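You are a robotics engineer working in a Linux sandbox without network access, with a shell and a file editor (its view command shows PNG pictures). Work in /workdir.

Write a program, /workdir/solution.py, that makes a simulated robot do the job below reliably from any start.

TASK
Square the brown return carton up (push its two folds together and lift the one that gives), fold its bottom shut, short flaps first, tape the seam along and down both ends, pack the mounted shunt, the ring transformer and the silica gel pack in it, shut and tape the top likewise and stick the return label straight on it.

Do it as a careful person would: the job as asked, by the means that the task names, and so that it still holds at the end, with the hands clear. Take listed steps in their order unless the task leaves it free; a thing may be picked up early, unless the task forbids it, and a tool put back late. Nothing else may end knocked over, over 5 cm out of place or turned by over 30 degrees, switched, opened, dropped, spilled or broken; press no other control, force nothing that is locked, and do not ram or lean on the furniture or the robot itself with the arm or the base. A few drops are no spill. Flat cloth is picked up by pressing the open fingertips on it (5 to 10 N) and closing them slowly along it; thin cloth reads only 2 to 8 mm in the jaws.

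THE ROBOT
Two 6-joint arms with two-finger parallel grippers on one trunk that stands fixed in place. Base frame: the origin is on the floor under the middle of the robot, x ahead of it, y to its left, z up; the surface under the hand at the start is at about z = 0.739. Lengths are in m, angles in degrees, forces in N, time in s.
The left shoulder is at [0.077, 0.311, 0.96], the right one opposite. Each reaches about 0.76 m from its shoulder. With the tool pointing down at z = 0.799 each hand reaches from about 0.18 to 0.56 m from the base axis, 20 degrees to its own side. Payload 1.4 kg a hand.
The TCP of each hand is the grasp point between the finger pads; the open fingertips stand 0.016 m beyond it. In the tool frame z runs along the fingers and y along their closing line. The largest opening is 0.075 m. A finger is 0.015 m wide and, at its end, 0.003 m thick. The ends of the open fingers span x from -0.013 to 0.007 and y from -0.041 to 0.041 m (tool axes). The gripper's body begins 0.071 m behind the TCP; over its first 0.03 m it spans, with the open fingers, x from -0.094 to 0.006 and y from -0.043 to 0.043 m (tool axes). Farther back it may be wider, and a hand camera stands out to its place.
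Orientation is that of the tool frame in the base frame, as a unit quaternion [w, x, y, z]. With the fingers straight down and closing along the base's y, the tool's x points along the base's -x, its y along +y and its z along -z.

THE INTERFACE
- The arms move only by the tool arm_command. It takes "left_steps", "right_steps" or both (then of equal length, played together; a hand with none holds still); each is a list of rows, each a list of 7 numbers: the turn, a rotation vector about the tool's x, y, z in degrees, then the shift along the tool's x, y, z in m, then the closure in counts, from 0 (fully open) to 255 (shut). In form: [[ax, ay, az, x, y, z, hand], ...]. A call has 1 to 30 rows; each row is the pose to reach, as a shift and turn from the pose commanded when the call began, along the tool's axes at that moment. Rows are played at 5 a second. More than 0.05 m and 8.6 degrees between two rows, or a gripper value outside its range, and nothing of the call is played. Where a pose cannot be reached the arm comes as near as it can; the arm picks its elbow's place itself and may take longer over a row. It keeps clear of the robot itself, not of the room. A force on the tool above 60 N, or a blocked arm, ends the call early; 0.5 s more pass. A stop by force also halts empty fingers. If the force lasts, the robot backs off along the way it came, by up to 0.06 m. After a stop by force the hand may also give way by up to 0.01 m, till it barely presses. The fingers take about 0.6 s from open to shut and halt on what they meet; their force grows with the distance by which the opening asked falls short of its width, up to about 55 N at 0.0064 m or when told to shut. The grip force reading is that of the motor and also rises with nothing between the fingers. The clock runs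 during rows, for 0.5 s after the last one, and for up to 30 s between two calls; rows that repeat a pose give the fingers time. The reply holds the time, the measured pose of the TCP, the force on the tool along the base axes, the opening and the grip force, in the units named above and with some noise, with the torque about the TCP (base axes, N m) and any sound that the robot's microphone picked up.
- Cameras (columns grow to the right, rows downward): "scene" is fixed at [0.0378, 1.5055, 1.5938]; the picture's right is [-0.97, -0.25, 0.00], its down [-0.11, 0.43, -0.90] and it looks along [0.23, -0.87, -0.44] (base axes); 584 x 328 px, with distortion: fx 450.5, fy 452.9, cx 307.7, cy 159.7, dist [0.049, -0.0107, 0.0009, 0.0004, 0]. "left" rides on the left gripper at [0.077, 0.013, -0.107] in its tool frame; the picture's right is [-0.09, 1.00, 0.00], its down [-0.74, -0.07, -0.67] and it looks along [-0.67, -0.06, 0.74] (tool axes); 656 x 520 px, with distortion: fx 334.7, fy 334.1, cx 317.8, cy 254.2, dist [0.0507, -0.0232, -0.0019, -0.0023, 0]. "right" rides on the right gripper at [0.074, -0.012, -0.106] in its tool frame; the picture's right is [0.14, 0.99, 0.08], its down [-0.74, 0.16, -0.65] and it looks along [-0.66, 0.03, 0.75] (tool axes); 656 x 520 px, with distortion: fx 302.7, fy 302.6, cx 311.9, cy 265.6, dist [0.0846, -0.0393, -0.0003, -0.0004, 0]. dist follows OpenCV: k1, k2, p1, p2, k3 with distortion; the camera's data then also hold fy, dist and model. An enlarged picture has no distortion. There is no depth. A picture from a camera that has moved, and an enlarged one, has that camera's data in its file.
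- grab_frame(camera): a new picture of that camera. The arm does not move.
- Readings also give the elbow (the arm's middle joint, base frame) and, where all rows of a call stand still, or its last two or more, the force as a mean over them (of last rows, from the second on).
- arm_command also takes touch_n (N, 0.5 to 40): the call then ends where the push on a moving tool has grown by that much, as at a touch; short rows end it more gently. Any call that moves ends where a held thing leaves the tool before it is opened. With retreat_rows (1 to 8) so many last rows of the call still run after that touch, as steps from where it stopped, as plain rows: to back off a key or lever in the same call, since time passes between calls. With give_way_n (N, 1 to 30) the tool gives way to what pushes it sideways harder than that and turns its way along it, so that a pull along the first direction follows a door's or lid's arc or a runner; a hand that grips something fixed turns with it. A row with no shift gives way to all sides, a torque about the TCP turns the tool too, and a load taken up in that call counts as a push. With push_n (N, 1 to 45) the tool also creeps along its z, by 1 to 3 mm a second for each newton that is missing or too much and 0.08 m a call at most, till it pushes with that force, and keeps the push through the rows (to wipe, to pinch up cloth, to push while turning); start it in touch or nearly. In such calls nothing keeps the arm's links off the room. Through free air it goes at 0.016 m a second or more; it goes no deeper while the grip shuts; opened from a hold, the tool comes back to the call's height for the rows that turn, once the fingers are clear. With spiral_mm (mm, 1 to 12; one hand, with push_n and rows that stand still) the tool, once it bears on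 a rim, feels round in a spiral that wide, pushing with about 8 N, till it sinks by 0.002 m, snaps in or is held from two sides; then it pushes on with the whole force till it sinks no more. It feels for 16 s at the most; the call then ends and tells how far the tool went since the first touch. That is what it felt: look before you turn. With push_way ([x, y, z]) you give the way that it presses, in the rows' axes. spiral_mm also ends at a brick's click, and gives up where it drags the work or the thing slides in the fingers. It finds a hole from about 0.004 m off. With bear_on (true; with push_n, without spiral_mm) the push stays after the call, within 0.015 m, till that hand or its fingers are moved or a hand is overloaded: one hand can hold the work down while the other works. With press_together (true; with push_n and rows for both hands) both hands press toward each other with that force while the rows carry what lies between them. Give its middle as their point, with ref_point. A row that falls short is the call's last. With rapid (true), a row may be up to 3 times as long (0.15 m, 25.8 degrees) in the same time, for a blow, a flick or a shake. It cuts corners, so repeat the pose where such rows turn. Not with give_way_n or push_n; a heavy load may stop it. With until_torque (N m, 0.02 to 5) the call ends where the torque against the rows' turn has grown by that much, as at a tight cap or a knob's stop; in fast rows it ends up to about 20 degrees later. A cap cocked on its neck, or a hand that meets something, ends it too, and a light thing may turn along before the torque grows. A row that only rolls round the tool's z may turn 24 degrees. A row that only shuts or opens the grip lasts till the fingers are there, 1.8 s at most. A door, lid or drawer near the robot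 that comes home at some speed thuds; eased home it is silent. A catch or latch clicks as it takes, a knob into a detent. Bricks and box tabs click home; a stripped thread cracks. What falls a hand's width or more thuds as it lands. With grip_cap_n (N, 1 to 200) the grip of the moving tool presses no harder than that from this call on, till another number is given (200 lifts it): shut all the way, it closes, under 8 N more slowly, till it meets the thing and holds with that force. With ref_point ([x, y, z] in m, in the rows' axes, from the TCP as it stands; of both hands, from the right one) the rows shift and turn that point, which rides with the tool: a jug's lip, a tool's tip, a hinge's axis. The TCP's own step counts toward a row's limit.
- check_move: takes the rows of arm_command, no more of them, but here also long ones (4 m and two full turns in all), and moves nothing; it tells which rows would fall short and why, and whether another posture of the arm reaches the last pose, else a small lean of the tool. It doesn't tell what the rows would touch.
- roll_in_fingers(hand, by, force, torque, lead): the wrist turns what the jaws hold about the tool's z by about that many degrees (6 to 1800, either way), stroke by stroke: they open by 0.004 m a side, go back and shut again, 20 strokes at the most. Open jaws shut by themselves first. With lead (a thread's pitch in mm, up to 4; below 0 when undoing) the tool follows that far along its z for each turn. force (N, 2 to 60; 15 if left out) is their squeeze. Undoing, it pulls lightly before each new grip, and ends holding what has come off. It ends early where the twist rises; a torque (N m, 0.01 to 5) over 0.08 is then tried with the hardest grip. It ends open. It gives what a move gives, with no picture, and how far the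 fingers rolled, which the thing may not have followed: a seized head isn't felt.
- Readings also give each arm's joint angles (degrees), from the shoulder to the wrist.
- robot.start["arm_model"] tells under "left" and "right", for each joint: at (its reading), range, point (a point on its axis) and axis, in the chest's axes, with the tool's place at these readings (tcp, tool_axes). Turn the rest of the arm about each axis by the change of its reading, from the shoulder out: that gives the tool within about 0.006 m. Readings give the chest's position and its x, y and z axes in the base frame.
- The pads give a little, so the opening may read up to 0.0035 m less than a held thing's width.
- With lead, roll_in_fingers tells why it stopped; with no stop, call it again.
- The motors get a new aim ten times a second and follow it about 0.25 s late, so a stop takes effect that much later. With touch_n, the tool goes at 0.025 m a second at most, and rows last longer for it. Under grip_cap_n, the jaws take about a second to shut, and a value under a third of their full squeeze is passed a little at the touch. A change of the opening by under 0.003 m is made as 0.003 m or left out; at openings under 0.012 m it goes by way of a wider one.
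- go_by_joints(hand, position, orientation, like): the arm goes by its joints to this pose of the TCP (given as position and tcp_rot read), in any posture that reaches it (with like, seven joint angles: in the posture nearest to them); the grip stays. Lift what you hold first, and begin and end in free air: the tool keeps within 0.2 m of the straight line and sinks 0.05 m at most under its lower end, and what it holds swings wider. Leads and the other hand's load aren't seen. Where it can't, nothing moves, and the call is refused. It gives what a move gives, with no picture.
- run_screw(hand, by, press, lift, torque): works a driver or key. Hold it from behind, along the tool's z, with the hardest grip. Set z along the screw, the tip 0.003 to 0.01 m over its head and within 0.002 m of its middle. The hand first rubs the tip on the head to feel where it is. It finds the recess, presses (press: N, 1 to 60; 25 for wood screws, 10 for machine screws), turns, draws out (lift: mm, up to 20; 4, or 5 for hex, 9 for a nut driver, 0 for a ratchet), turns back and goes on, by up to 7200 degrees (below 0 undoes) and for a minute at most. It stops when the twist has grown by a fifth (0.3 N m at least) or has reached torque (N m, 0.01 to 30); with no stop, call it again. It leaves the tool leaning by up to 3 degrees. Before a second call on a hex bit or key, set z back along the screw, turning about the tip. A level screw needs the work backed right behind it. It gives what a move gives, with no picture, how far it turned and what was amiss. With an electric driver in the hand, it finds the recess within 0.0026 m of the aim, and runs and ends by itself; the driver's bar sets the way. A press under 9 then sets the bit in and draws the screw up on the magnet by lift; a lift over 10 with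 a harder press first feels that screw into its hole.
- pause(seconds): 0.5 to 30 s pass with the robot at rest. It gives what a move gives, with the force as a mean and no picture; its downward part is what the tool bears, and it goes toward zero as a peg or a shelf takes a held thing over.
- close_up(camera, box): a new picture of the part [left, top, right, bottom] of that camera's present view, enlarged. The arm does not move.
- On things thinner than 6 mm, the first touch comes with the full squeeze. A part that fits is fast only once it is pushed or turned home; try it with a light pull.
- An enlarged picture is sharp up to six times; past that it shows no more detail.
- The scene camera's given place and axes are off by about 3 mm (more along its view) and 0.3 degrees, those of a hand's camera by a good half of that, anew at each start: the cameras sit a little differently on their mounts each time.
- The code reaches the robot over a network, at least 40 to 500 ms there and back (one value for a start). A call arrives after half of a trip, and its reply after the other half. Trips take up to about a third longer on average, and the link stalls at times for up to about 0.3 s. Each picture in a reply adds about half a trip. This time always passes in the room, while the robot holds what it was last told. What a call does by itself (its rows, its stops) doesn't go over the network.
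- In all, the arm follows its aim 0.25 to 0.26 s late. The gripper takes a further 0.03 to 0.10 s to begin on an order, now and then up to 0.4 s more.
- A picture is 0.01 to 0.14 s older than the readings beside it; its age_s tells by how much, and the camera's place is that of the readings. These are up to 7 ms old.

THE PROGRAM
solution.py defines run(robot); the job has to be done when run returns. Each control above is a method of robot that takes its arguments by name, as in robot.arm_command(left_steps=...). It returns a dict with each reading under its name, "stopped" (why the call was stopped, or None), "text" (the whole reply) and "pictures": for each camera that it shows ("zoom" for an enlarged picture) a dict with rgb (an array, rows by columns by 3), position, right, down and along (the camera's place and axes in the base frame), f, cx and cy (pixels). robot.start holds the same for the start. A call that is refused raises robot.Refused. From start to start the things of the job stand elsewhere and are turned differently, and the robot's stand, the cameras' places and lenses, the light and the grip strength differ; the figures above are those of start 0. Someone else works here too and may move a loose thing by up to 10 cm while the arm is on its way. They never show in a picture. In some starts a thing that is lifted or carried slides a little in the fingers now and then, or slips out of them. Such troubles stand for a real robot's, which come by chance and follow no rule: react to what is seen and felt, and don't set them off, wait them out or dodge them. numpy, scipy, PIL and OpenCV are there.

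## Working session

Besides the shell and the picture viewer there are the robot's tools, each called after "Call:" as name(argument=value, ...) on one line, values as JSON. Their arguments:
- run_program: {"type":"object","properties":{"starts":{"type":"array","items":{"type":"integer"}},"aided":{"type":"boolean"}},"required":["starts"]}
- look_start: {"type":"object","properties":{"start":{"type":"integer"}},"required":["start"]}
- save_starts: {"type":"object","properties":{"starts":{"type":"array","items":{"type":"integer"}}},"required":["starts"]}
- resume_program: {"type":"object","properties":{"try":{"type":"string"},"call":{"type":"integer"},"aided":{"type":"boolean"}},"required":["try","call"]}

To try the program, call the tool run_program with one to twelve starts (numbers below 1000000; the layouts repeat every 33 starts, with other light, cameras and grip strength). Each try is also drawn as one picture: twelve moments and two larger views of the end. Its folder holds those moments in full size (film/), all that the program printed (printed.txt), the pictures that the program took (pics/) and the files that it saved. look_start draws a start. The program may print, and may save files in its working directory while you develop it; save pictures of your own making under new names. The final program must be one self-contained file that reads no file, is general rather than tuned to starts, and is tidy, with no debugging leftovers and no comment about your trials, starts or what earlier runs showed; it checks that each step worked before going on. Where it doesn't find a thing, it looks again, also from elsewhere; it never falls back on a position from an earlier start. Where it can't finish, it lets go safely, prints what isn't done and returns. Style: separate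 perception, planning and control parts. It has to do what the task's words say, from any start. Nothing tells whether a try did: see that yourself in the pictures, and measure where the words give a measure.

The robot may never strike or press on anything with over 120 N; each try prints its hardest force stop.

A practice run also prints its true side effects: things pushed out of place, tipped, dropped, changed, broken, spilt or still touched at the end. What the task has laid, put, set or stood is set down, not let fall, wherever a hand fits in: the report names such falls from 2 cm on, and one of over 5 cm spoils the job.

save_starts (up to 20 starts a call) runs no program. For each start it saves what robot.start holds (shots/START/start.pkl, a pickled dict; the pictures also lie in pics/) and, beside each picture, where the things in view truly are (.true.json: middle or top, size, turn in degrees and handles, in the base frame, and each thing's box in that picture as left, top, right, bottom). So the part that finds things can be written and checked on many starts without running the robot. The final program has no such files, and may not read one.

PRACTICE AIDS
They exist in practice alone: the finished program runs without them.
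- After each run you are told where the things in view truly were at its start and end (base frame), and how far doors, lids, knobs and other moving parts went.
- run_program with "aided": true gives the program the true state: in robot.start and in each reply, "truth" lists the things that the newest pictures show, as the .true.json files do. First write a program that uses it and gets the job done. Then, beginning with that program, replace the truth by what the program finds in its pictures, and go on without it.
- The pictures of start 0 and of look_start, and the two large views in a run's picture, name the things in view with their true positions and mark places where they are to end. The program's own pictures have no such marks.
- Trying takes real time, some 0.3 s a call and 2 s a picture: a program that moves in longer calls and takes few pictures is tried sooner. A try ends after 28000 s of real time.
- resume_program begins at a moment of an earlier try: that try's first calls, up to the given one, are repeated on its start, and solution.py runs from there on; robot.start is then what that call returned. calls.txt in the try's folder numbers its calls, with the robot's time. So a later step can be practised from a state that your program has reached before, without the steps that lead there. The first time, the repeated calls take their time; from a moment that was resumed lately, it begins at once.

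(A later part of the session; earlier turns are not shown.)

```bash
cd /workdir; cat dev/lg.py; cat src/i_handling.py
```

```text
# lg.py start step [maxlines]: condensed log of one step
import sys,glob,re
def show(n,k,mx=40):
    L=open(sorted(glob.glob('/workdir/runs/*_start%s'%n))[-1]+'/log.txt').read().split('\n'); on=False; out=[]
    for l in L:
        if '=====' in l: on=int(l.split()[3])==k; continue
        if not on or not l: continue
        w=l.split(None,2); t=re.sub(r'\s+',' ',w[2]).replace('[ ','[')
        if t.startswith('push'):
            m=re.match(r'push (\w)\w+ (\S+) r (\S+) F (\S+) \[(\S+) (\S+)',t); s='%s/r%s/F%.0f/d%d,%d'%(m[2],m[3],float(m[4]),float(m[5]),float(m[6]))
            if ' push' in out[-1]: out[-1]+=' '+s
            else: out.append(w[0]+' push'+m[1]+' '+s)
        elif t.startswith('FIT') and not ('-f' in sys.argv): pass
        elif t.startswith(('SNAP','>bend')) and not ('-s' in sys.argv): pass
        else: out.append(w[0]+' '+t[:130])
    print('--',n,k); print('\n'.join(out[:mx]))
for a in sys.argv[1:]:
    if a[0]!='-': p=a.split(':'); show(p[0],*map(int,p[1:]))
# ======================================================================== control: handling loose things


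def load(arm, thing):
    """Note that a hand holds a thing."""
    balls, grip = thing.balls(), thing.grip
    middle = grip.local(balls[:, :3].mean(0))
    arm.carry(np.column_stack([grip.local(balls[:, :3]), balls[:, 3]]), thing.build.weight, middle,
              grip.local(ROLLER) if thing.name == GUN else middle)


def holds(cell, thing):
    """Tell by the fingers' opening whether a thing is in the hand. If not, it is taken to lie below."""
    arm = cell.bot[thing.hand]
    if 0.7 * thing.width() < arm.opening < thing.width() + 0.012:
        return True
    if thing.grip is not None:
        pose = arm.pose * thing.grip.inverse()
        thing.pose = Pose([*pose.p[:2], thing.home.p[2]], rot(Z, heading(pose.R[:, 0])))
    thing.grip, thing.lost = None, True
    arm.carry()
    return False


def check_hold(cell, thing):
    if not holds(cell, thing):
        raise Failure('the %s is not in the hand' % thing.name)


def pick(cell, thing, grips, k):
    """Take a thing from the table. Tells whether it still lay where it was expected."""
    bot, hand = cell.bot, thing.hand
    bot.grip(hand, closure(grips.opening))
    cell.travel(hand, thing.pose * grips.taken[k] + 0.07 * Z)
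    if not cell.glance(thing):
        before = thing.pose
        cell.see(thing)
        if norm(thing.pose.p - before.p) > 0.012 or thing.pose.angle_to(before) > 8:
            return False
        cell.travel(hand, thing.pose * grips.taken[k] + 0.07 * Z)
    pose = thing.pose * grips.taken[k]
    bot.go(hand, pose + 0.04 * Z, pose, pace=0.01)
    bot.settle(hand)
    bot.grip(hand, SHUT, thing.build.squeeze)
    check_hold(cell, thing)
    thing.grip = grips.held[k]
    load(bot[hand], thing)
    bot.go(hand, pose + 0.07 * Z, pace=0.01)
    check_hold(cell, thing)
    return True


def set_down(cell, thing, pose, way_out, gap):
    """Lower what a hand holds till it rests, open by a gap and draw back."""
    bot, hand = cell.bot, thing.hand
    check_hold(cell, thing)
    bot.go(hand, pose + 0.003 * Z, pace=0.008)
    bot[hand].carry()
    bot.go(hand, pose)
    bot.grip(hand, closure(bot[hand].opening + gap))
    thing.pose, thing.grip = pose * thing.grip.inverse(), None
    bot.go(hand, *way_out)


def put(cell, thing, place):
    pose = place * thing.grip
    cell.travel(thing.hand, pose + 0.06 * Z)
    set_down(cell, thing, pose, [pose + 0.07 * Z], 0.025)


def slide(cell, ways, force):
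    """Fingertips press down at the second pose of their ways and draw what lies there along. Gives how far they got.

    They are braced for as much drag as there turns out to be, so that it doesn't tilt them off their pads."""
    bot, last = cell.bot, len(next(iter(ways.values())).p) - 2
    drags = {hand: 0.35 * force * unit(way[2].p - way[1].p) for hand, way in ways.items()}
    bot.move({hand: [way[1], Step(way[1], force=-force * Z), Step(way[1], force=drags[hand] - force * Z)]
              for hand, way in ways.items()}, pace=0.008)
    for k in [*range(2, last)] + [last] * 4:
        bot.move({hand: [Step(way[k], force=drags[hand] - force * Z)] for hand, way in ways.items()}, pace=0.008)
        lags = {hand: (way[k].p - bot[hand].pose.p) * [1, 1, 0] for hand, way in ways.items()}
        if k == last and max(map(norm, lags.values())) < 0.007:
            break
        for hand, lag in lags.items():
            drag = drags[hand] + 110 * lag
            drags[hand] = drag / max(1, norm(drag) / force)
    bot.move({hand: [Step(way[last] - lags[hand], force=-share * force * Z) for share in (1, 0)] + [way[-1]]
              for hand, way in ways.items()}, pace=0.008)
    return np.mean([way[last].p - lags[hand] - way[1].p for hand, way in ways.items()], 0)


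def slide_with(cell, hand, way, opening, force):
    cell.bot.grip(hand, closure(opening))
    cell.travel(hand, way[0])
    cell.bot.settle(hand)
    cell.bot.settle(hand, way[1], 0.003)
    return slide(cell, {hand: way}, force)


def pull(cell, thing, force=4.0):
    thing.lost = True
    thing.pose = thing.pose + 0.8 * slide_with(cell, thing.hand, *plan_pull(cell, thing, force), force)
    cell.see(thing)


def make_ready(cell, thing, grips, wanted, zone=Boxes()):
    """Bring a thing to lie outside a zone and so that one of the wanted grips can take it. Gives that grip."""
    for _ in range(6):
        now = grip_scores(cell, thing, grips)
        if np.isfinite((now + wanted).max()) and not in_zone(thing, zone):
            return (now + wanted).argmax()
        if np.isfinite(now.max()):
            k, place = plan_parking(cell, thing, grips, now, wanted, zone)
            if pick(cell, thing, grips, k):
                put(cell, thing, place)
        else:
            pull(cell, thing)
    raise Failure('the %s cannot be brought within reach' % thing.name)


def fetch(cell, thing, grips, wanted):
    """Take a thing with one of the wanted grips, and give that."""
    for _ in range(3):
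        k = make_ready(cell, thing, grips, wanted)
        if pick(cell, thing, grips, k):
            return k
    raise Failure('the %s does not stay in its place' % thing.name)


def clear_zone(cell, zone):
    """Move the goods and the gun out of a zone."""
    for thing in sorted(cell.things.values(), key=lambda t: norm(t.pose.p - arm_base(t.hand))):
        if thing.name != LABEL and in_zone(thing, zone):
            grips = Grips(thing)
            make_ready(cell, thing, grips, upright_scores(grips), zone)


def let_go(cell):
    """Stop pressing, draw both hands back as far as they can go, and put down what they hold."""
    bot = cell.bot
    bot.pause(1.0)
    held = [thing for thing in cell.things.values() if thing.grip is not None and holds(cell, thing)]
    busy = [arm for arm in bot.arms.values() if not arm.idle]
    for arm in busy:
        arm.bearing, arm.aim = False, np.clip(arm.q, JOINT_LOW + 4, JOINT_HIGH - 4)
    if busy:
        with contextlib.suppress(Failure):
            bot.move({arm.hand: [Step(arm.goal, force=0 * Z)] for arm in busy})
    for arm in busy:
        if all(thing.hand != arm.hand for thing in held):
            arm.carry()
            bot.grip(arm.hand, min(arm.grip, closure(arm.opening + 0.025)))
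        with contextlib.suppress(Failure):
            bot.go(arm.hand, Step(plan_retreat(cell, arm.hand), force=0 * Z))
        arm.idle = True
    for thing in held:
        put(cell, thing, plan_putting(cell, thing))
        bot[thing.hand].idle = True


def look_anew(cell):
    if cell.things:
        cell.see_carton()
    for thing in [thing for thing in cell.things.values() if thing.lost]:
        if thing.name in GOODS and cell.carton.upper_end == TOP and cell.find_inside(thing):
            cell.note_packed(thing)
        else:
            cell.see(thing)
```

```bash
cd /workdir && cat src/j_carton.py
```

```text
# ======================================================================== control: working on the carton

CARTON_WEIGHT = 1.3


def approach(cell, hand, pose, opening):
    """Bring a hand to the carton with its fingers this far apart."""
    cell.bot.grip(hand, closure(opening))
    cell.travel(hand, pose)
    cell.check_carton(hand)


def drag_flat(cell, target, force):
    bot, carton = cell.bot, cell.carton
    turn = wrap(heading(target.pose.R[:, 0]) - heading(carton.pose.R[:, 0]))
    share = min(1, 50 / max(abs(turn), 1))
    place = carton.middle + share * (target.middle - carton.middle)
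    ways = plan_drag(cell, place, share * turn, force)
    for hand, way in ways.items():
        approach(cell, hand, way[0], 0)
    slide(cell, ways, force)
    cell.expect(carton.moved(carton.slide(place, share * turn)))


def lay_flat_ready(cell):
    """Make room, and slide the flat carton to where both hands can square it."""
    target = plan_flat_place(cell)
    for force in (4.0, 6.0, 8.0, 10.0, 10.0):
        carton = cell.carton
        ready = norm(carton.middle - target.middle) < 0.025 and carton.pose.angle_to(target.pose) < 10 and squaring_margin(cell, carton) > 5
        clear_zone(cell, flat_zone(carton, carton if ready else target) + work_zone(cell))
        if ready:
            return
        drag_flat(cell, target, force)
    raise Failure('the flat carton does not slide into place')


def pin_down(bot, stop, inward, force=11.0):
    """The left fingertip feels for the table, then gets on to the ledge by which the lower flap stands out, and bears on it."""
    def height_at(pose):
        bot.go('left', Step(pose, force=-0.6 * force * Z), pace=0.003, hold=2)
        return bot['left'].pose(TIP)[2]

    rise, depth = 0.0065, 0.02
    bot.settle('left', stop + rise * Z)
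    table = height_at(stop)
    if table < stop(TIP)[2] - 0.008:
        table = stop(TIP)[2]
    for _ in range(3):
        bot.go('left', Step(bot['left'].goal, force=0 * Z), bot['left'].goal + rise * Z, stop + rise * Z, pace=0.004)
        bot.settle('left', within=0.001)
        bot.go('left', stop + rise * Z + depth * inward, pace=0.003)
        step = height_at(stop + CARD * Z + (depth + 0.008) * inward) - table
        if 0.4 * CARD < step < 1.65 * CARD:
            bot['left'].bearing = True
            bot.go('left', Step(bot['left'].goal, force=-force * Z))
            return
        rise, depth = (rise + 0.0015, depth + 0.008) if step < CARD else (rise - 0.002, depth)
    raise Failure('the fingertip does not find the lower flap')


def open_walls(cell):
    """The left fingertip stops the carton while the right one pushes the far fold toward it and lifts it."""
    bot, carton = cell.bot, cell.carton
    stop, lifter = plan_squaring(carton)
    inward, lifted = carton.pose.R[:, 1], (carton.opening - 8) * (carton.opening > 20)
    entry = lifter + WIDTH * carton.pose.R @ [cosd(lifted) - 1, 0, sind(lifted)]
    for hand, pose, opening in (('right', entry, FULL_OPENING), ('left', stop, 0)):
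        bot[hand].carry(point=TIP)
        approach(cell, hand, pose + 0.04 * Z, opening)
    pin_down(bot, stop, inward)
    pinned, cell.doubts = bot['left'].pose(TIP), [Carton(carton.pose, opening) for opening in (30, 60, 85)]
    bot.go('right', entry, pace=0.006)
    bot.settle('right')
    for angles, pace, hold in (([1.3], .003, 2), (range(5, 21, 3), .004, 0), (range(23, 63, 3), .008, 0), (range(65, 141, 3), .009, 12)):
        if norm((bot['left'].pose(TIP) - pinned) / [0.02, 0.02, 0.003]) > 1:
            raise Failure('the carton slides away')
        bot.go('right', *fold_arc(carton, lifter, np.maximum(angles, lifted)), pace=pace, hold=hold)
    bot.go('right', *fold_arc(carton, lifter, range(137, 66, -4)), pace=0.012)
    bot.go('left', Step(bot['left'].goal, force=0 * Z))
    bot['left'].bearing = False
    bot.move({'left': [bot['left'].goal - 0.04 * inward + 0.03 * Z], 'right': [bot['right'].goal + 0.02 * (Z + carton.pose.R[:, 0])]})
    cell.expect(cell.doubts[-1])


def needs_squaring(cell):
    """Tell whether the carton's walls lean too far, and it lies where the hands can open them."""
    carton = cell.carton
    return carton.opening < 65 and carton.pose.R[2, 2] > 0.9 and squaring_margin(cell, carton) > 0


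def square_up(cell):
    if cell.carton.opening < 20:
        lay_flat_ready(cell)
    if needs_squaring(cell):
        open_walls(cell)
    if cell.carton.opening < 20 or needs_squaring(cell):
        raise Failure('the carton did not open')


def pinch(cell, hand, way, opening):
    """Take a flap between the fingers. If they find none, they go back the way they came."""
    approach(cell, hand, way[0], opening)
    cell.bot.go(hand, way[1], pace=0.009)
    if not 0.3 * CARD < cell.bot.grip(hand, SHUT) < 2 * CARD:
        cell.bot.grip(hand, closure(max(opening, cell.bot[hand].opening + 0.015)))
        cell.bot.go(hand, way[0])
        raise Failure('the fingers missed the flap')


def lead_by_flaps(cell, ways, after, weight):
    """Pinch flaps, follow a way with each while bearing a weight, and let go. That should leave the carton as `after`."""
    bot, middle = cell.bot, cell.carton.middle
    cell.rest(*(hand for hand in HANDS if hand not in ways))
    for hand, way in ways.items():
        pinch(cell, hand, way, 0.042)
        bot[hand].carry(weight=weight / len(ways), middle=way[1].local(middle) * (len(ways) == 1))
    cell.doubts = [after]
    bot.move({hand: way[2:-2] for hand, way in ways.items()}, pace=0.012, hold=6)
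    bot.move({hand: [way[-2]] for hand, way in ways.items()}, pace=0.006)
    for hand in ways:
        bot[hand].carry()
    bot.move({hand: [way[-2]] for hand, way in ways.items()})
    for hand, way in ways.items():
        bot.grip(hand, closure(0.032))
        bot.go(hand, way[-1])
    cell.expect(after)


def tip_over(cell, force=5.0):
    bot, before = cell.bot, cell.carton
    plans, left, motion = plan_tip_over(cell, force)
    for hand, (way, pad) in plans.items():
        bot[hand].carry(point=pad)
        approach(cell, hand, way[0], FULL_OPENING)
    for hand, (way, _) in plans.items():
        bot.settle(hand, way[1] + 0.005 * SIDE[hand] * left)
    cell.doubts = [before.moved(motion).resting(cell.table)]
    for stages, share, pace in (([1], 0, .01), ([1], 1, .01), ([2], 1, .008), ([3, 4, 5, 6], 1, .012), ([7], 1, .006), ([7, 8], 0, .015)):
        bot.move({hand: [Step(way[k], force=-SIDE[hand] * share * force * left + 0.5 * Z * (1 < k < 5)) for k in stages]
                  for hand, (way, _) in plans.items()}, pace=pace)
    cell.expect(cell.doubts[0])


def set_up(cell, end, yaw):
    """Stand the carton on the work spot, with this end up and its seam at this heading."""
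    place = cell.spot + SHIFTS[yaw]
    for _ in range(5):
        carton = cell.carton
        for arm in cell.bot.arms.values():
            arm.carry()
        if needs_squaring(cell):
            open_walls(cell)
        elif carton.upper_end is None:
            lead_by_flaps(cell, *plan_stand_up(cell, end, place, (yaw, yaw - 10, yaw + 15, yaw + 30, yaw + 45, yaw + 60)), CARTON_WEIGHT)
        elif carton.upper_end != end:
            tip_over(cell)
        elif norm((carton.middle - place)[:2] * [1, 0.6 if yaw == ACROSS else 1]) > 0.027 or abs(wrap(heading(carton.pose.R[:, 0]) - yaw, 180)) > 6:
            lead_by_flaps(cell, *plan_turn(cell, place, yaw), CARTON_WEIGHT + sum(BUILDS[name].weight for name in cell.packed))
        else:
            return
    raise Failure('the carton does not stand where it should')


def bend(cell, hand, push, force):
    """Fold a flap with as much force as it turns out to need, crease it and let it come back. The other hand holds against."""
    bot, arm, holder = cell.bot, cell.bot[hand], cell.bot[OTHER[hand]]
    arm.carry(point=TIP)
    start = push.stages()[1][0]
    approach(cell, hand, start.pose, FULL_OPENING * (1 - start.grip / SHUT))
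    held_at, held_goal, press, aim = holder.pose(TIP), holder.goal, holder.force, push.first + 15

    def go(*rows):
        steps = [push.step(*row) for row in rows]
        bot.move({hand: steps, holder.hand: [Step(held_goal, force=press - step.force * [1, 1, 0]) for step in steps]}, pace=0.008)

    go((push.first,), (push.first + 3, 2.0, push.first), (aim, 0.8 * force, push.first + 5))
    for _ in range(20):
        angle, radius = push.read(arm, (holder.pose(TIP) - held_at) * [1, 1, 0])
        if angle > push.last - 7 or radius < 0.025 or force >= (16 if angle < 120 else 9):
            break
        force = float(np.clip(force + 0.13 * (aim - angle), 2, 16))
        aim = min(angle + 17, push.last)
        go(((angle + aim) / 2, force, angle), (aim, force, (angle + aim) / 2))
    bot.pause(4.0)
    go(*[(a, share * force, a) for a, share in zip(np.linspace(1, 0.55, 6) * aim, (.7, .5, .35, .2, 0, 0))])
    bot.go(hand, arm.goal + 0.03 * Z)


def fold_short_flaps(cell, end):
    """One hand holds the near long flap while the other folds; first the flap whose push squares the walls.

    Walls that can still give are locked beforehand, by a crease in that flap."""
    for _ in range(6):
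        set_up(cell, end, ACROSS)
        carton = cell.carton
        first = (carton.side(-X, (0, 2)) + (1 if carton.opening < 90 else 3)) % 4
        sides = [side for side in (first, 4 - first) if carton.upper_flaps()[side] < 70]
        if not sides:
            return
        if carton.can_shear() and carton.upper_flaps()[1::2].max() < 18:
            lead_by_flaps(cell, *plan_creasing(cell, first), -2.0)
            continue
        hand, push, way = plan_short_flap(cell, sides[0])
        pinch(cell, OTHER[hand], way, 0.04)
        cell.bot[OTHER[hand]].carry(point=way[1].local(push.hinge + 0.04 * Z))
        bend(cell, hand, push, 5.0)
        cell.bot[OTHER[hand]].carry()
        cell.bot.grip(OTHER[hand], closure(0.035))
        cell.bot.go(OTHER[hand], way[0])
        cell.expect(Carton(carton.pose, 88, carton.folded(sides[:1], 88).flaps))
    raise Failure('the short flaps do not stay folded')


def fold_long_flaps(cell, end):
    """One hand backs the opposite wall while the other folds; first the far flap."""
    for _ in range(4):
        if cell.carton.standing_sides():
            set_up(cell, end, ASLANT)
        carton = cell.carton
        far = carton.side(X + Y, (0, 2))
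        sides = [side for side in (far, 2 - far) if carton.upper_flaps()[side] < 42]
        if not sides:
            return
        hand, push, way = plan_long_flap(cell, sides[0])
        approach(cell, OTHER[hand], way[0], LONG_FLAP_OPENINGS[OTHER[hand]])
        cell.bot.settle(OTHER[hand], way[1])
        cell.bot.go(OTHER[hand], way[2])
        bend(cell, hand, push, 6.0)
        cell.bot.go(OTHER[hand], Step(way[1], force=0 * Z), way[0])
        cell.expect(carton.folded(sides[:1], 52))
    raise Failure('the long flaps do not stay folded')


def hold_shut(cell, force=15.0):
    bot = cell.bot
    opening = np.clip(WIDTH + 0.03 - 2 * FLAP * sind(cell.carton.upper_flaps()[::2].min()), 0.06, FULL_OPENING)
    bot['left'].carry(point=TIP)
    way = plan_hold(cell, opening, force)
    approach(cell, 'left', way[0], opening)
    bot.settle('left')
    for pose, share in ((way[1], 0.3), (way[2], 0.7), (way[2], 1)):
        bot.go('left', Step(pose, force=-share * force * Z), pace=0.006)
    if bot['left'].pose.p[2] > way[2].p[2] + 0.015:
        raise Failure('the flaps do not go down')
    cell.carton, cell.doubts = cell.carton.folded(range(4), 90), [cell.carton]


class Taping:
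    """Guides the gun's roller in the seam's frame, while the left hand holds against its push."""

    def __init__(self, cell, gun):
        self.cell, self.bot, self.gun = cell, cell.bot, gun
        self.seam, self.offset, self.force = seam_of(cell.carton), np.zeros(3), 0.0

    def roller(self):
        return self.seam.local(self.bot['right'].pose(self.bot['right'].point))

    def roll(self, x, z, tilt, way=np.zeros(3), tries=3):
        """Go to a place, pressing one way; with more than one try, correct what is left across that way."""
        left, free = self.bot['left'], way == 0
        force = self.force * self.seam.R @ way
        for _ in range(tries):
            ways = {'right': [Step(self.seam * (gun_at(x, z, tilt) + self.offset * free) * self.gun.grip, force=force)]}
            if norm((left.force + force)[:2]) > 0.1:
                ways['left'] = [Step(left.goal, force=left.force * Z - force * [1, 1, 0])]
            self.bot.move(ways, pace=0.005)
            error = ([x, 0, z] - self.roller()) * free
            if norm(error) < 0.004 or tries == 1:
                break
            self.offset = np.clip(self.offset + 0.7 * error, -0.02, 0.02)
        check_hold(self.cell, self.gun)

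    def press(self, x, z, tilt, way):
        """Press harder and harder till the tape is heard to come off the roll."""
        for self.force in (5.0, 6.5, 8.0):
            self.roll(x, z, tilt, way, 1)
            if 'rip' in self.bot.sounds:
                break
        self.force += 1

    def round_edge(self, *places):
        """The roller eases off and goes round an edge in the air."""
        self.roll(*places[0], tries=1)
        self.offset = np.zeros(3)
        for place in places[1:]:
            self.roll(*place, tries=3 if place is places[-1] else 1)
        self.bot.sounds = ''

    def up_the_wall(self):
        """Where the roller meets the wall also shows how far the carton slid as its flaps were pressed down."""
        self.cell.travel('right', self.seam * gun_at(-.165, -.05, 0) * self.gun.grip)
        self.roll(-.143, -TAPE_DOWN, 0)
        self.bot.sounds, self.force = '', 5.0
        self.roll(-.125, -TAPE_DOWN, 0, X, 1)
        slid = Pose(np.clip(self.roller()[0] + 0.122, -0.025, 0.015) * self.seam.R[:, 0])
        self.seam, self.cell.carton = slid * self.seam, self.cell.carton.moved(slid)
        self.press(-.125, -TAPE_DOWN, 0, X)
        self.roll(-.125, -.014, 0, X)
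        self.round_edge((-.126, -.014, 0), (-.132, .018, 0), (-.1, .016, 0))
        self.press(-.1, .011, 0, -Z)
        self.roll(-.04, .011, 0, -Z, 1)

    def along_the_seam(self):
        """The height at which the roller bears also shows how far the gun has slid in the fingers."""
        self.roll(.06, .011, 20, -Z)
        self.roll(.096, .011, 20, -Z)
        self.seam += np.clip(self.roller()[2] - 0.0125, -0.015, 0.015) * Z

    def down_the_wall(self):
        self.round_edge((.096, .012, 20), (.11, .022, FAR_TILT), (.136, .018, FAR_TILT), (.132, -.016, FAR_TILT))
        self.press(.125, -.016, FAR_TILT, -X)
        self.roll(.125, -TAPE_DOWN, FAR_TILT, -X)

    def cut(self):
        self.bot.sounds = ''
        for tilt in (41, 36, 31, 26, 21):
            self.roll(.125, -TAPE_DOWN, tilt, -X, 1)
            if 'snap' in self.bot.sounds:
                break
        self.roll(.125, -TAPE_DOWN, 36, tries=1)
        self.roll(.15, -.05, 40, tries=1)


def lift_off(cell, hand, shift):
    cell.bot.go(hand, Step(cell.bot[hand].goal, force=0 * Z), cell.bot[hand].goal + shift)


def steady(cell, pose, force=13.0):
    """The left fingertip holds the carton down."""
    cell.travel('left', pose + 0.04 * Z)
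    cell.bot.go('left', pose + 0.005 * Z)
    cell.bot.settle('left')
    cell.bot.go('left', Step(pose, force=-3 * Z), Step(pose, force=-force * Z))


def is_taped(cell):
    """Tell whether the flaps are shut and no bare stretch shows along the seam or down its ends."""
    views = cell.see_carton()
    seam, along = seam_of(cell.carton), np.linspace(-1, 1, 12)
    stretches = [('right', vectors(0.1 * along, 0, 0.001), Z)]
    stretches += [(hand, vectors(s * (LENGTH / 2 + CARD), 0, 0.012 * along - 0.024), [s, 0, 0.6]) for hand, s in SIDE.items()]
    for hand, points, way in stretches:
        share = taped_share(views, cell.carton, seam(points), seam.R[:, 1])
        for _ in range(2):
            if share is None or share < 0.7:
                views.append(cell.watch(hand, seam(points[-1]), 0.27, seam.R @ way))
                share = taped_share(views, cell.carton, seam(points), seam.R[:, 1])
        if share is not None and share < 0.7:
            return False
    return cell.carton.upper_flaps().min() > 75


def tape_seam(cell):
    bot, gun = cell.bot, cell.things[GUN]
    grips = Grips(gun)
    fetch(cell, gun, grips, taping_scores(grips))
    cell.rest('right')
    hold_shut(cell)
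    taping = Taping(cell, gun)
    taping.up_the_wall()
    steadying = plan_steady(cell, taping.seam, gun.grip, 13.0)
    lift_off(cell, 'left', taping.seam.R @ [0.04, 0, 0.04])
    bot.grip('left', SHUT)
    cell.rest('left')
    taping.along_the_seam()
    steady(cell, steadying)
    taping.down_the_wall()
    taping.cut()
    lift_off(cell, 'left', 0.04 * Z)
    cell.rest('left')
    put(cell, gun, plan_putting(cell, gun))
    if not is_taped(cell):
        raise Failure('the tape does not cover the seam')
```

```bash
cd /workdir && python3 dev/lg.py 147:1:70 -f; python3 dev/lg.py 152:1:50 -f; cat dev/tdrag.py; grep -n "^def \|^class " src/f_plans.py
```

```text
-- 147 1
63 FLATPLACE [0.391 0.079] -114 [0.45 0.06] -110
63 PARK tape gun [0.316 -0.422] -50
63 >pick tape gun
66 GLANCE tape gun [66] [0.404 -0.323] -1 m 0.96 v 0.73 s 1.00 ERR [1. 0.] -0.2
69 GRIP right 0.0218
70 >put tape gun
71 >set_down tape gun
75 >drag_flat
75 PAIR plan_drag [41. 94. inf] [43. 25. inf] gap 35
77 FIT [77] 0.97/141 ERR [-1 1 1] r [-0. 0. 0.] op 0.9 fl [0 0 0 0 2 0 0 0]
80 FIT [80] 0.96/52 ERR [0 -1 0] r [-0. -0. -1.1] op 0.2 fl [0 0 0 0 0 0 -1 0]
89 slid [64.692 -28.597 0. ] [array([52.46 , -23.473, 0. ]), array([70.422, -30.68 , 0. ])]
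93 FIT [91, 93] 0.21/257 ERR [71 -34 0] r [-0.1 -0.1 -0.5] op -0.0 fl [0 0 0 0 0 0 0 0]
93 FIT [91, 93] 0.99/246 ERR [0 -1 0] r [-0.1 -0.1 -0.1] op 0.1 fl [0 0 0 0 -2 0 0 0]
93 FIT [91, 93] 0.99/247 ERR [0 -1 0] r [-0.1 -0.1 -0.1] op 0.1 fl [0 0 0 0 0 0 0 0]
93 CARTON [0.362 0.009 0.736] yaw -114 up None op 2 fl [0 0 0 0 0 0 0 0]
93 >drag_flat
93 PAIR plan_drag [39. 84. inf] [28. 109. inf] gap 95
95 FIT [95] 0.98/134 ERR [1 3 -1] r [-0.1 -0.1 0.5] op -1.2 fl [0 0 0 0 0 0 0 0]
97 FIT [97] 0.99/156 ERR [-3 0 0] r [-0. -0.1 0.5] op -0.2 fl [0 0 0 0 -2 0 1 2]
104 slid [67.131 -20.35 0. ] [array([52.175, -22.099, 0. ]), array([72.55 , -17.381, 0. ])]
108 FIT [106, 108] 0.18/307 ERR [72 -34 0] r [0. 0. 0.5] op -0.1 fl [0 0 0 0 0 0 -1 0]
108 FIT [106, 108] 0.97/291 ERR [1 -1 0] r [0. 0. 0.1] op 0.2 fl [0 0 0 0 1 0 -1 0]
108 FIT [106, 108] 0.98/288 ERR [1 -1 0] r [0. 0. 0.1] op 0.1 fl [0 0 0 0 1 0 -1 0]
108 CARTON [0.364 0.008 0.737] yaw -114 up None op 2 fl [0 0 0 0 0 0 0 0]
108 >drag_flat
108 PAIR plan_drag [39. 85. inf] [30. 100. inf] gap 111
110 FIT [110] 1.00/133 ERR [-1 1 -1] r [0. 0. 0.1] op -1.1 fl [0 0 0 0 0 0 0 0]
112 FIT [112] 1.00/63 ERR [-1 1 1] r [-0. -0. 0.4] op 0.7 fl [0 0 0 0 0 0 2 0]
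121 slid [53.555 -22.735 0. ] [array([50.408, -21.121, 0. ]), array([70.143, -16.57 , 0. ])]
125 FIT [123, 125] 0.14/274 ERR [64 -32 0] r [0. -0. 0.1] op -0.2 fl [0 0 0 0 0 0 0 0]
125 FIT [123, 125] 0.97/267 ERR [-1 -2 0] r [0. -0. -0.3] op -0.0 fl [0 0 0 0 -7 0 0 0]
125 FIT [123, 125] 0.99/263 ERR [-1 -2 0] r [0. -0. -0.3] op -0.1 fl [0 0 0 0 -2 0 0 0]
125 CARTON [0.363 0.006 0.736] yaw -114 up None op 2 fl [0 0 0 0 0 0 0 0]
125 >drag_flat
125 PAIR plan_drag [39. 87. inf] [30. 84. inf] gap 164
127 FIT [127] 0.99/136 ERR [1 3 -1] r [0. 0. 0.5] op -1.1 fl [0 0 0 0 0 0 0 0]
129 FIT [129] 1.00/69 ERR [-1 -1 -1] r [-0. -0. 0.9] op -0.7 fl [0 0 0 0 0 0 2 1]
138 slid [77.109 -17.658 0. ] [array([49.575, -19.481, 0. ]), array([72.255, -14.434, 0. ])]
142 FIT [140, 142] 0.31/224 ERR [56 -25 -1] r [0. -0. 1.5] op -0.6 fl [0 0 0 0 0 0 -1 0]
142 FIT [140, 142] 0.99/225 ERR [1 -1 0] r [0. -0. -0.1] op 0.1 fl [0 0 0 0 0 0 0 1]
142 FIT [140, 142] 0.99/225 ERR [1 -1 0] r [0. -0. -0.1] op 0.1 fl [0 0 0 0 0 0 0 1]
142 CARTON [0.365 0.007 0.737] yaw -114 up None op 2 fl [0 0 0 0 0 0 0 0]
142 >drag_flat
142 PAIR plan_drag [39. 88. inf] [28. 109. inf] gap 95
144 FIT [144] 0.99/137 ERR [0 1 -1] r [0. 0. 0.1] op -1.0 fl [0 0 0 0 0 0 0 0]
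147 FIT [147] 0.99/158 ERR [-2 0 -1] r [0. -0. 0.4] op -0.3 fl [0 0 0 0 -2 0 0 1]
156 slid [67.543 -20.075 0. ] [array([47.728, -19.99 , 0. ]), array([70.19 , -14.867, 0. ])]
160 FIT [158, 160] 0.28/270 ERR [48 -24 0] r [0. -0. -0.1] op 0.3 fl [0 0 0 0 0 0 0 -1]
160 FIT [158, 160] 0.99/272 ERR [1 0 0] r [0. -0. -0.3] op 0.3 fl [0 0 0 0 -1 0 1 1]
160 FIT [158, 160] 0.99/272 ERR [1 0 0] r [0. -0. -0.3] op 0.3 fl [0 0 0 0 -1 0 1 1]
160 CARTON [0.367 0.007 0.737] yaw -114 up None op 2 fl [0 0 0 0 0 0 0 0]
160 TROUBLE Trouble while trying to square the carton up: the flat carton does not slide into place.
160 >let_go
165 FIT [163, 165] 0.99/270 ERR [0 2 1] r [-0. -0. 0.] op 0.4 fl [0 0 0 0 1 0 1 1]
165 CARTON [0.366 0.009 0.737] yaw -114 up None op 2 fl [0 0 0 0 0 0 0 0]
165 FLATPLACE [0.397 0.077] -114 [0.45 0.06] -110
165 >drag_flat
165 PAIR plan_drag [41. 94. inf] [30. 84. inf] gap 140
167 FIT [167] 0.97/140 ERR [0 1 1] r [-0. -0. -0.2] op 0.6 fl [0 0 0 0 4 0 0 0]
169 FIT [169] 0.99/74 ERR [1 -3 -1] r [-0. -0. 0.3] op -0.8 fl [0 0 0 0 0 0 1 1]
177 slid [60.814 -21.014 0. ] [array([46.891, -21.578, 0. ]), array([69.288, -16.663, 0. ])]
181 FIT [179, 181] 0.31/245 ERR [54 -23 0] r [0. -0. -0.2] op -0.1 fl [0 0 0 0 0 0 2 1]
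181 FIT [179, 181] 0.99/235 ERR [1 0 0] r [0. -0. -0.2] op 0.3 fl [0 0 0 0 -1 0 1 1]
181 FIT [179, 181] 0.99/233 ERR [1 0 0] r [0. -0. -0.2] op 0.3 fl [0 0 0 0 -1 0 1 1]
181 CARTON [0.367 0.006 0.737] yaw -114 up None op 2 fl [0 0 0 0 0 0 0 0]
181 >drag_flat
181 PAIR plan_drag [41. 94. inf] [30. 100. inf] gap 83
183 FIT [183] 0.97/141 ERR [-1 1 1] r [0. 0. -0.2] op 0.6 fl [0 0 0 0 4 0 0 0]
185 FIT [185] 0.98/62 ERR [-1 2 1] r [-0. -0. 0.3] op 0.9 fl [0 0 0 0 0 0 2 0]
-- 152 1
76 FLATPLACE [0.413 0.091] -3 [0.45 0.15] -90
76 PARK tape gun [0.376 -0.325] -47
76 >pick tape gun
79 GLANCE tape gun [79] [0.54 -0.184] 9 m 0.96 v 0.82 s 1.00 ERR [1. -1.] -0.2
84 GRIP right 0.0218
85 >put tape gun
86 >set_down tape gun
90 >drag_flat
90 PAIR plan_drag [33. 44. inf] [16. 31. inf] gap 58
92 FIT [92] 0.97/110 ERR [-2 -2 1] r [-0. 0. -0.6] op 0.7 fl [0 0 0 0 -1 0 1 1]
95 FIT [95] 0.99/94 ERR [0 0 0] r [-0. 0. 0.2] op -0.1 fl [0 0 0 0 0 0 0 1]
104 slid [-16.842 10.798 0. ] [array([96.472, 55.305, 0. ]), array([-123.186, -32.693, 0. ])]
108 FIT [106, 108] 0.08/223 ERR [-27 -10 3] r [-0. 0. -40.] op 2.8 fl [0 0 0 0 0 -4 3 1]
108 FIT [106, 108] 0.98/210 ERR [1 -1 -1] r [-0. 0. 0.2] op -0.7 fl [0 0 0 0 1 0 -1 -1]
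108 FIT [106, 108] 0.98/211 ERR [1 -1 -1] r [-0. 0. 0.2] op -0.7 fl [0 0 0 0 1 0 -1 -1]
108 CARTON [0.495 0.089 0.751] yaw -11 up None op 1 fl [0 0 0 0 0 0 0 0]
108 >drag_flat
108 PAIR plan_drag [33. 57. inf] [14. 36. inf] gap 69
110 FIT [110] 0.98/124 ERR [-3 -2 1] r [-0. 0. -0.5] op 0.7 fl [0 0 0 0 7 0 0 0]
112 FIT [112] 0.87/106 ERR [-1 1 0] r [-0. 0. 0.8] op -0.1 fl [0 0 0 0 0 0 -1 0]
121 slid [-18.242 4.948 0. ] [array([98.962, 35.735, 0. ]), array([-136.789, -23.735, 0. ])]
125 FIT [123, 125] 0.11/284 ERR [-30 -13 2] r [0. 0.1 -42.5] op 1.4 fl [0 0 0 0 0 0 3 1]
125 FIT [123, 125] 0.99/289 ERR [0 0 0] r [-0. 0.1 0. ] op -0.3 fl [0 0 0 0 1 0 -1 -1]
125 FIT [123, 125] 0.99/288 ERR [0 0 0] r [-0. 0.1 0. ] op -0.3 fl [0 0 0 0 1 0 -1 -1]
125 CARTON [0.494 0.09 0.751] yaw -12 up None op 2 fl [0 0 0 0 0 0 0 0]
125 >drag_flat
125 PAIR plan_drag [28. 37. inf] [15. 37. inf] gap 106
127 FIT [127] 0.99/102 ERR [-2 -3 0] r [-0. 0.1 -0.2] op -0.1 fl [0 0 0 0 -3 0 -1 -1]
129 FIT [129] 0.95/109 ERR [-3 1 0] r [-0. 0.1 0.2] op -0.0 fl [0 0 0 0 0 0 0 0]
138 slid [-13.874 4.07 0. ] [array([97.723, 33.023, 0. ]), array([-137.205, -22.737, 0. ])]
142 FIT [140, 142] 0.09/260 ERR [-34 -5 3] r [0. 0. -45.] op 2.4 fl [0 0 0 0 0 0 2 -2]
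142 FIT [140, 142] 1.00/249 ERR [1 -1 -1] r [0. 0. -0.1] op -0.6 fl [0 0 0 0 1 0 1 -1]
142 FIT [140, 142] 1.00/247 ERR [1 -1 -1] r [0. 0. -0.1] op -0.6 fl [0 0 0 0 1 0 1 -1]
142 CARTON [0.501 0.09 0.751] yaw -15 up None op 1 fl [0 0 0 0 0 0 0 0]
142 >drag_flat
142 PAIR plan_drag [25. 49. inf] [18. 37. inf] gap 111
144 FIT [144] 0.84/87 ERR [-3 -2 1] r [0. 0. -1.4] op 0.5 fl [0 0 0 0 2 0 0 0]
146 FIT [146] 0.89/115 ERR [0 -2 0] r [0. 0. 0.2] op 0.0 fl [0 0 0 0 0 0 0 0]
155 slid [-16.136 4.134 0. ] [array([95.055, 25.955, 0. ]), array([-143.186, -17.106, 0. ])]
159 FIT [157, 159] 0.12/278 ERR [-23 -17 5] r [0. 0. -42.2] op 4.0 fl [0 0 -1 0 0 0 6 1]
159 FIT [157, 159] 0.99/285 ERR [1 -1 -1] r [0. 0. -0.] op -0.3 fl [0 0 -1 0 1 0 0 -1]
159 FIT [157, 159] 0.99/286 ERR [1 -1 -1] r [0. 0. -0.] op -0.3 fl [0 0 -1 0 1 0 0 -1]
159 CARTON [0.505 0.091 0.751] yaw -17 up None op 2 fl [0 0 0 0 0 0 0 0]
159 >drag_flat
159 PAIR plan_drag [24. 50. inf] [20. 37. inf] gap 109
161 FIT [161] 0.93/80 ERR [-5 -4 0] r [0. 0. -1.7] op 0.3 fl [0 0 -1 0 0 0 1 -1]
163 FIT [163] 0.96/108 ERR [-3 1 0] r [0. 0. 0.2] op -0.1 fl [0 0 -1 0 0 0 0 0]
172 slid [-24.656 4.613 0. ] [array([92.58 , 21.207, 0. ]), array([-146.932, -14.114, 0. ])]
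176 FIT [174, 176] 0.07/256 ERR [-40 -15 3] r [0. -0. -48.2] op 2.6 fl [0 0 0 0 0 0 5 1]
176 FIT [174, 176] 0.99/271 ERR [0 2 -1] r [0. -0. 0.2] op -0.5 fl [0 0 0 0 10 0 -1 -4]
exec(open('/workdir/dev/d.py').read())
for n in map(int,sys.argv[1:]):
    L=pickle.load(open(rd(n)+'/log.pkl','rb')); cell=undump(rd(n)+'/1.ckpt')[0]; vs=sorted(int(f[-8:-4]) for f in glob.glob(rd(n)+'/view_*.pkl'))
    st=[l for l in L if 'drag_flat' in l[2] and 'slide' in l[2]]; begins=[b for a,b in zip([None]+st,st) if a is None or b[0]>a[0]+1]
    for e in begins[:4]:
        k=e[0]; a=V(n,max(v for v in vs if v<k))[2]; b=V(n,[v for v in vs if v>k][1])[2]
        print(n,k,*['%s up %s F %s'%(h[0],read_pose(e[4],h).R[2].round(2),np.round(e[4][h+'_force'])) for h in HANDS],'moved',((b.middle-a.middle)*1e3).round()[:2],round(wrap(heading(b.pose.R[:,0])-heading(a.pose.R[:,0]))),
          'slip',*[((b.pose.local(cell.bot[h].model.tool(inverse(h,read_pose(e[4],h).p,read_pose(e[4],h).R))(TIP))-a.pose.local(V(n,max(v for v in vs if v<k))[4][h][0](TIP)))*1e3).round()[:2] for h in HANDS])
9:def tips(points, R, sink=0.003):
14:def best_of(plans, what):
22:def best_pair(options, enough=0.03):
28:class Grips:
47:def reach_options(cell, thing, poses, opening, cost=0.0):
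53:def grip_scores(cell, thing, grips):
59:def upright_scores(grips):
63:def work_zone(cell):
69:def plan_parking(cell, thing, grips, now, wanted, zone):
100:def plan_putting(cell, thing):
107:def plan_return(cell, thing, grips):
119:def plan_retreat(cell, hand):
127:def plan_slide(cell, hand, shift, force):
138:def plan_pull(cell, thing, force):
159:def squaring_margin(cell, carton):
171:def plan_flat_place(cell):
186:def flat_zone(carton, target):
194:def in_zone(thing, zone):
199:def plan_drag(cell, place, turn, force):
213:def plan_squaring(carton):
221:def fold_arc(carton, lifter, angles):
227:def plan_stand_up(cell, end, place, yaws):
250:def flap_pinches(carton, side, alongs):
261:def plan_turn(cell, place, yaw):
282:def plan_creasing(cell, side):
293:class Push:
342:def plan_short_flap(cell, side):
360:def plan_long_flap(cell, side):
381:def seam_of(carton):
386:def plan_hold(cell, opening, force):
396:def gun_at(x, z, tilt):
404:def taping_scores(grips):
411:def plan_steady(cell, seam, grip, force):
425:def plan_tip_over(cell, force):
450:def carton_walls(cell):
454:def carton_floor(cell):
461:def raised(cell, hand, pose, height):
467:def plan_packing(cell, thing, grips):
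493:def plan_descent(cell, hand, pose, opening):
507:class LabelPlan:
553:def plan_dabs(cell, place, force):
```

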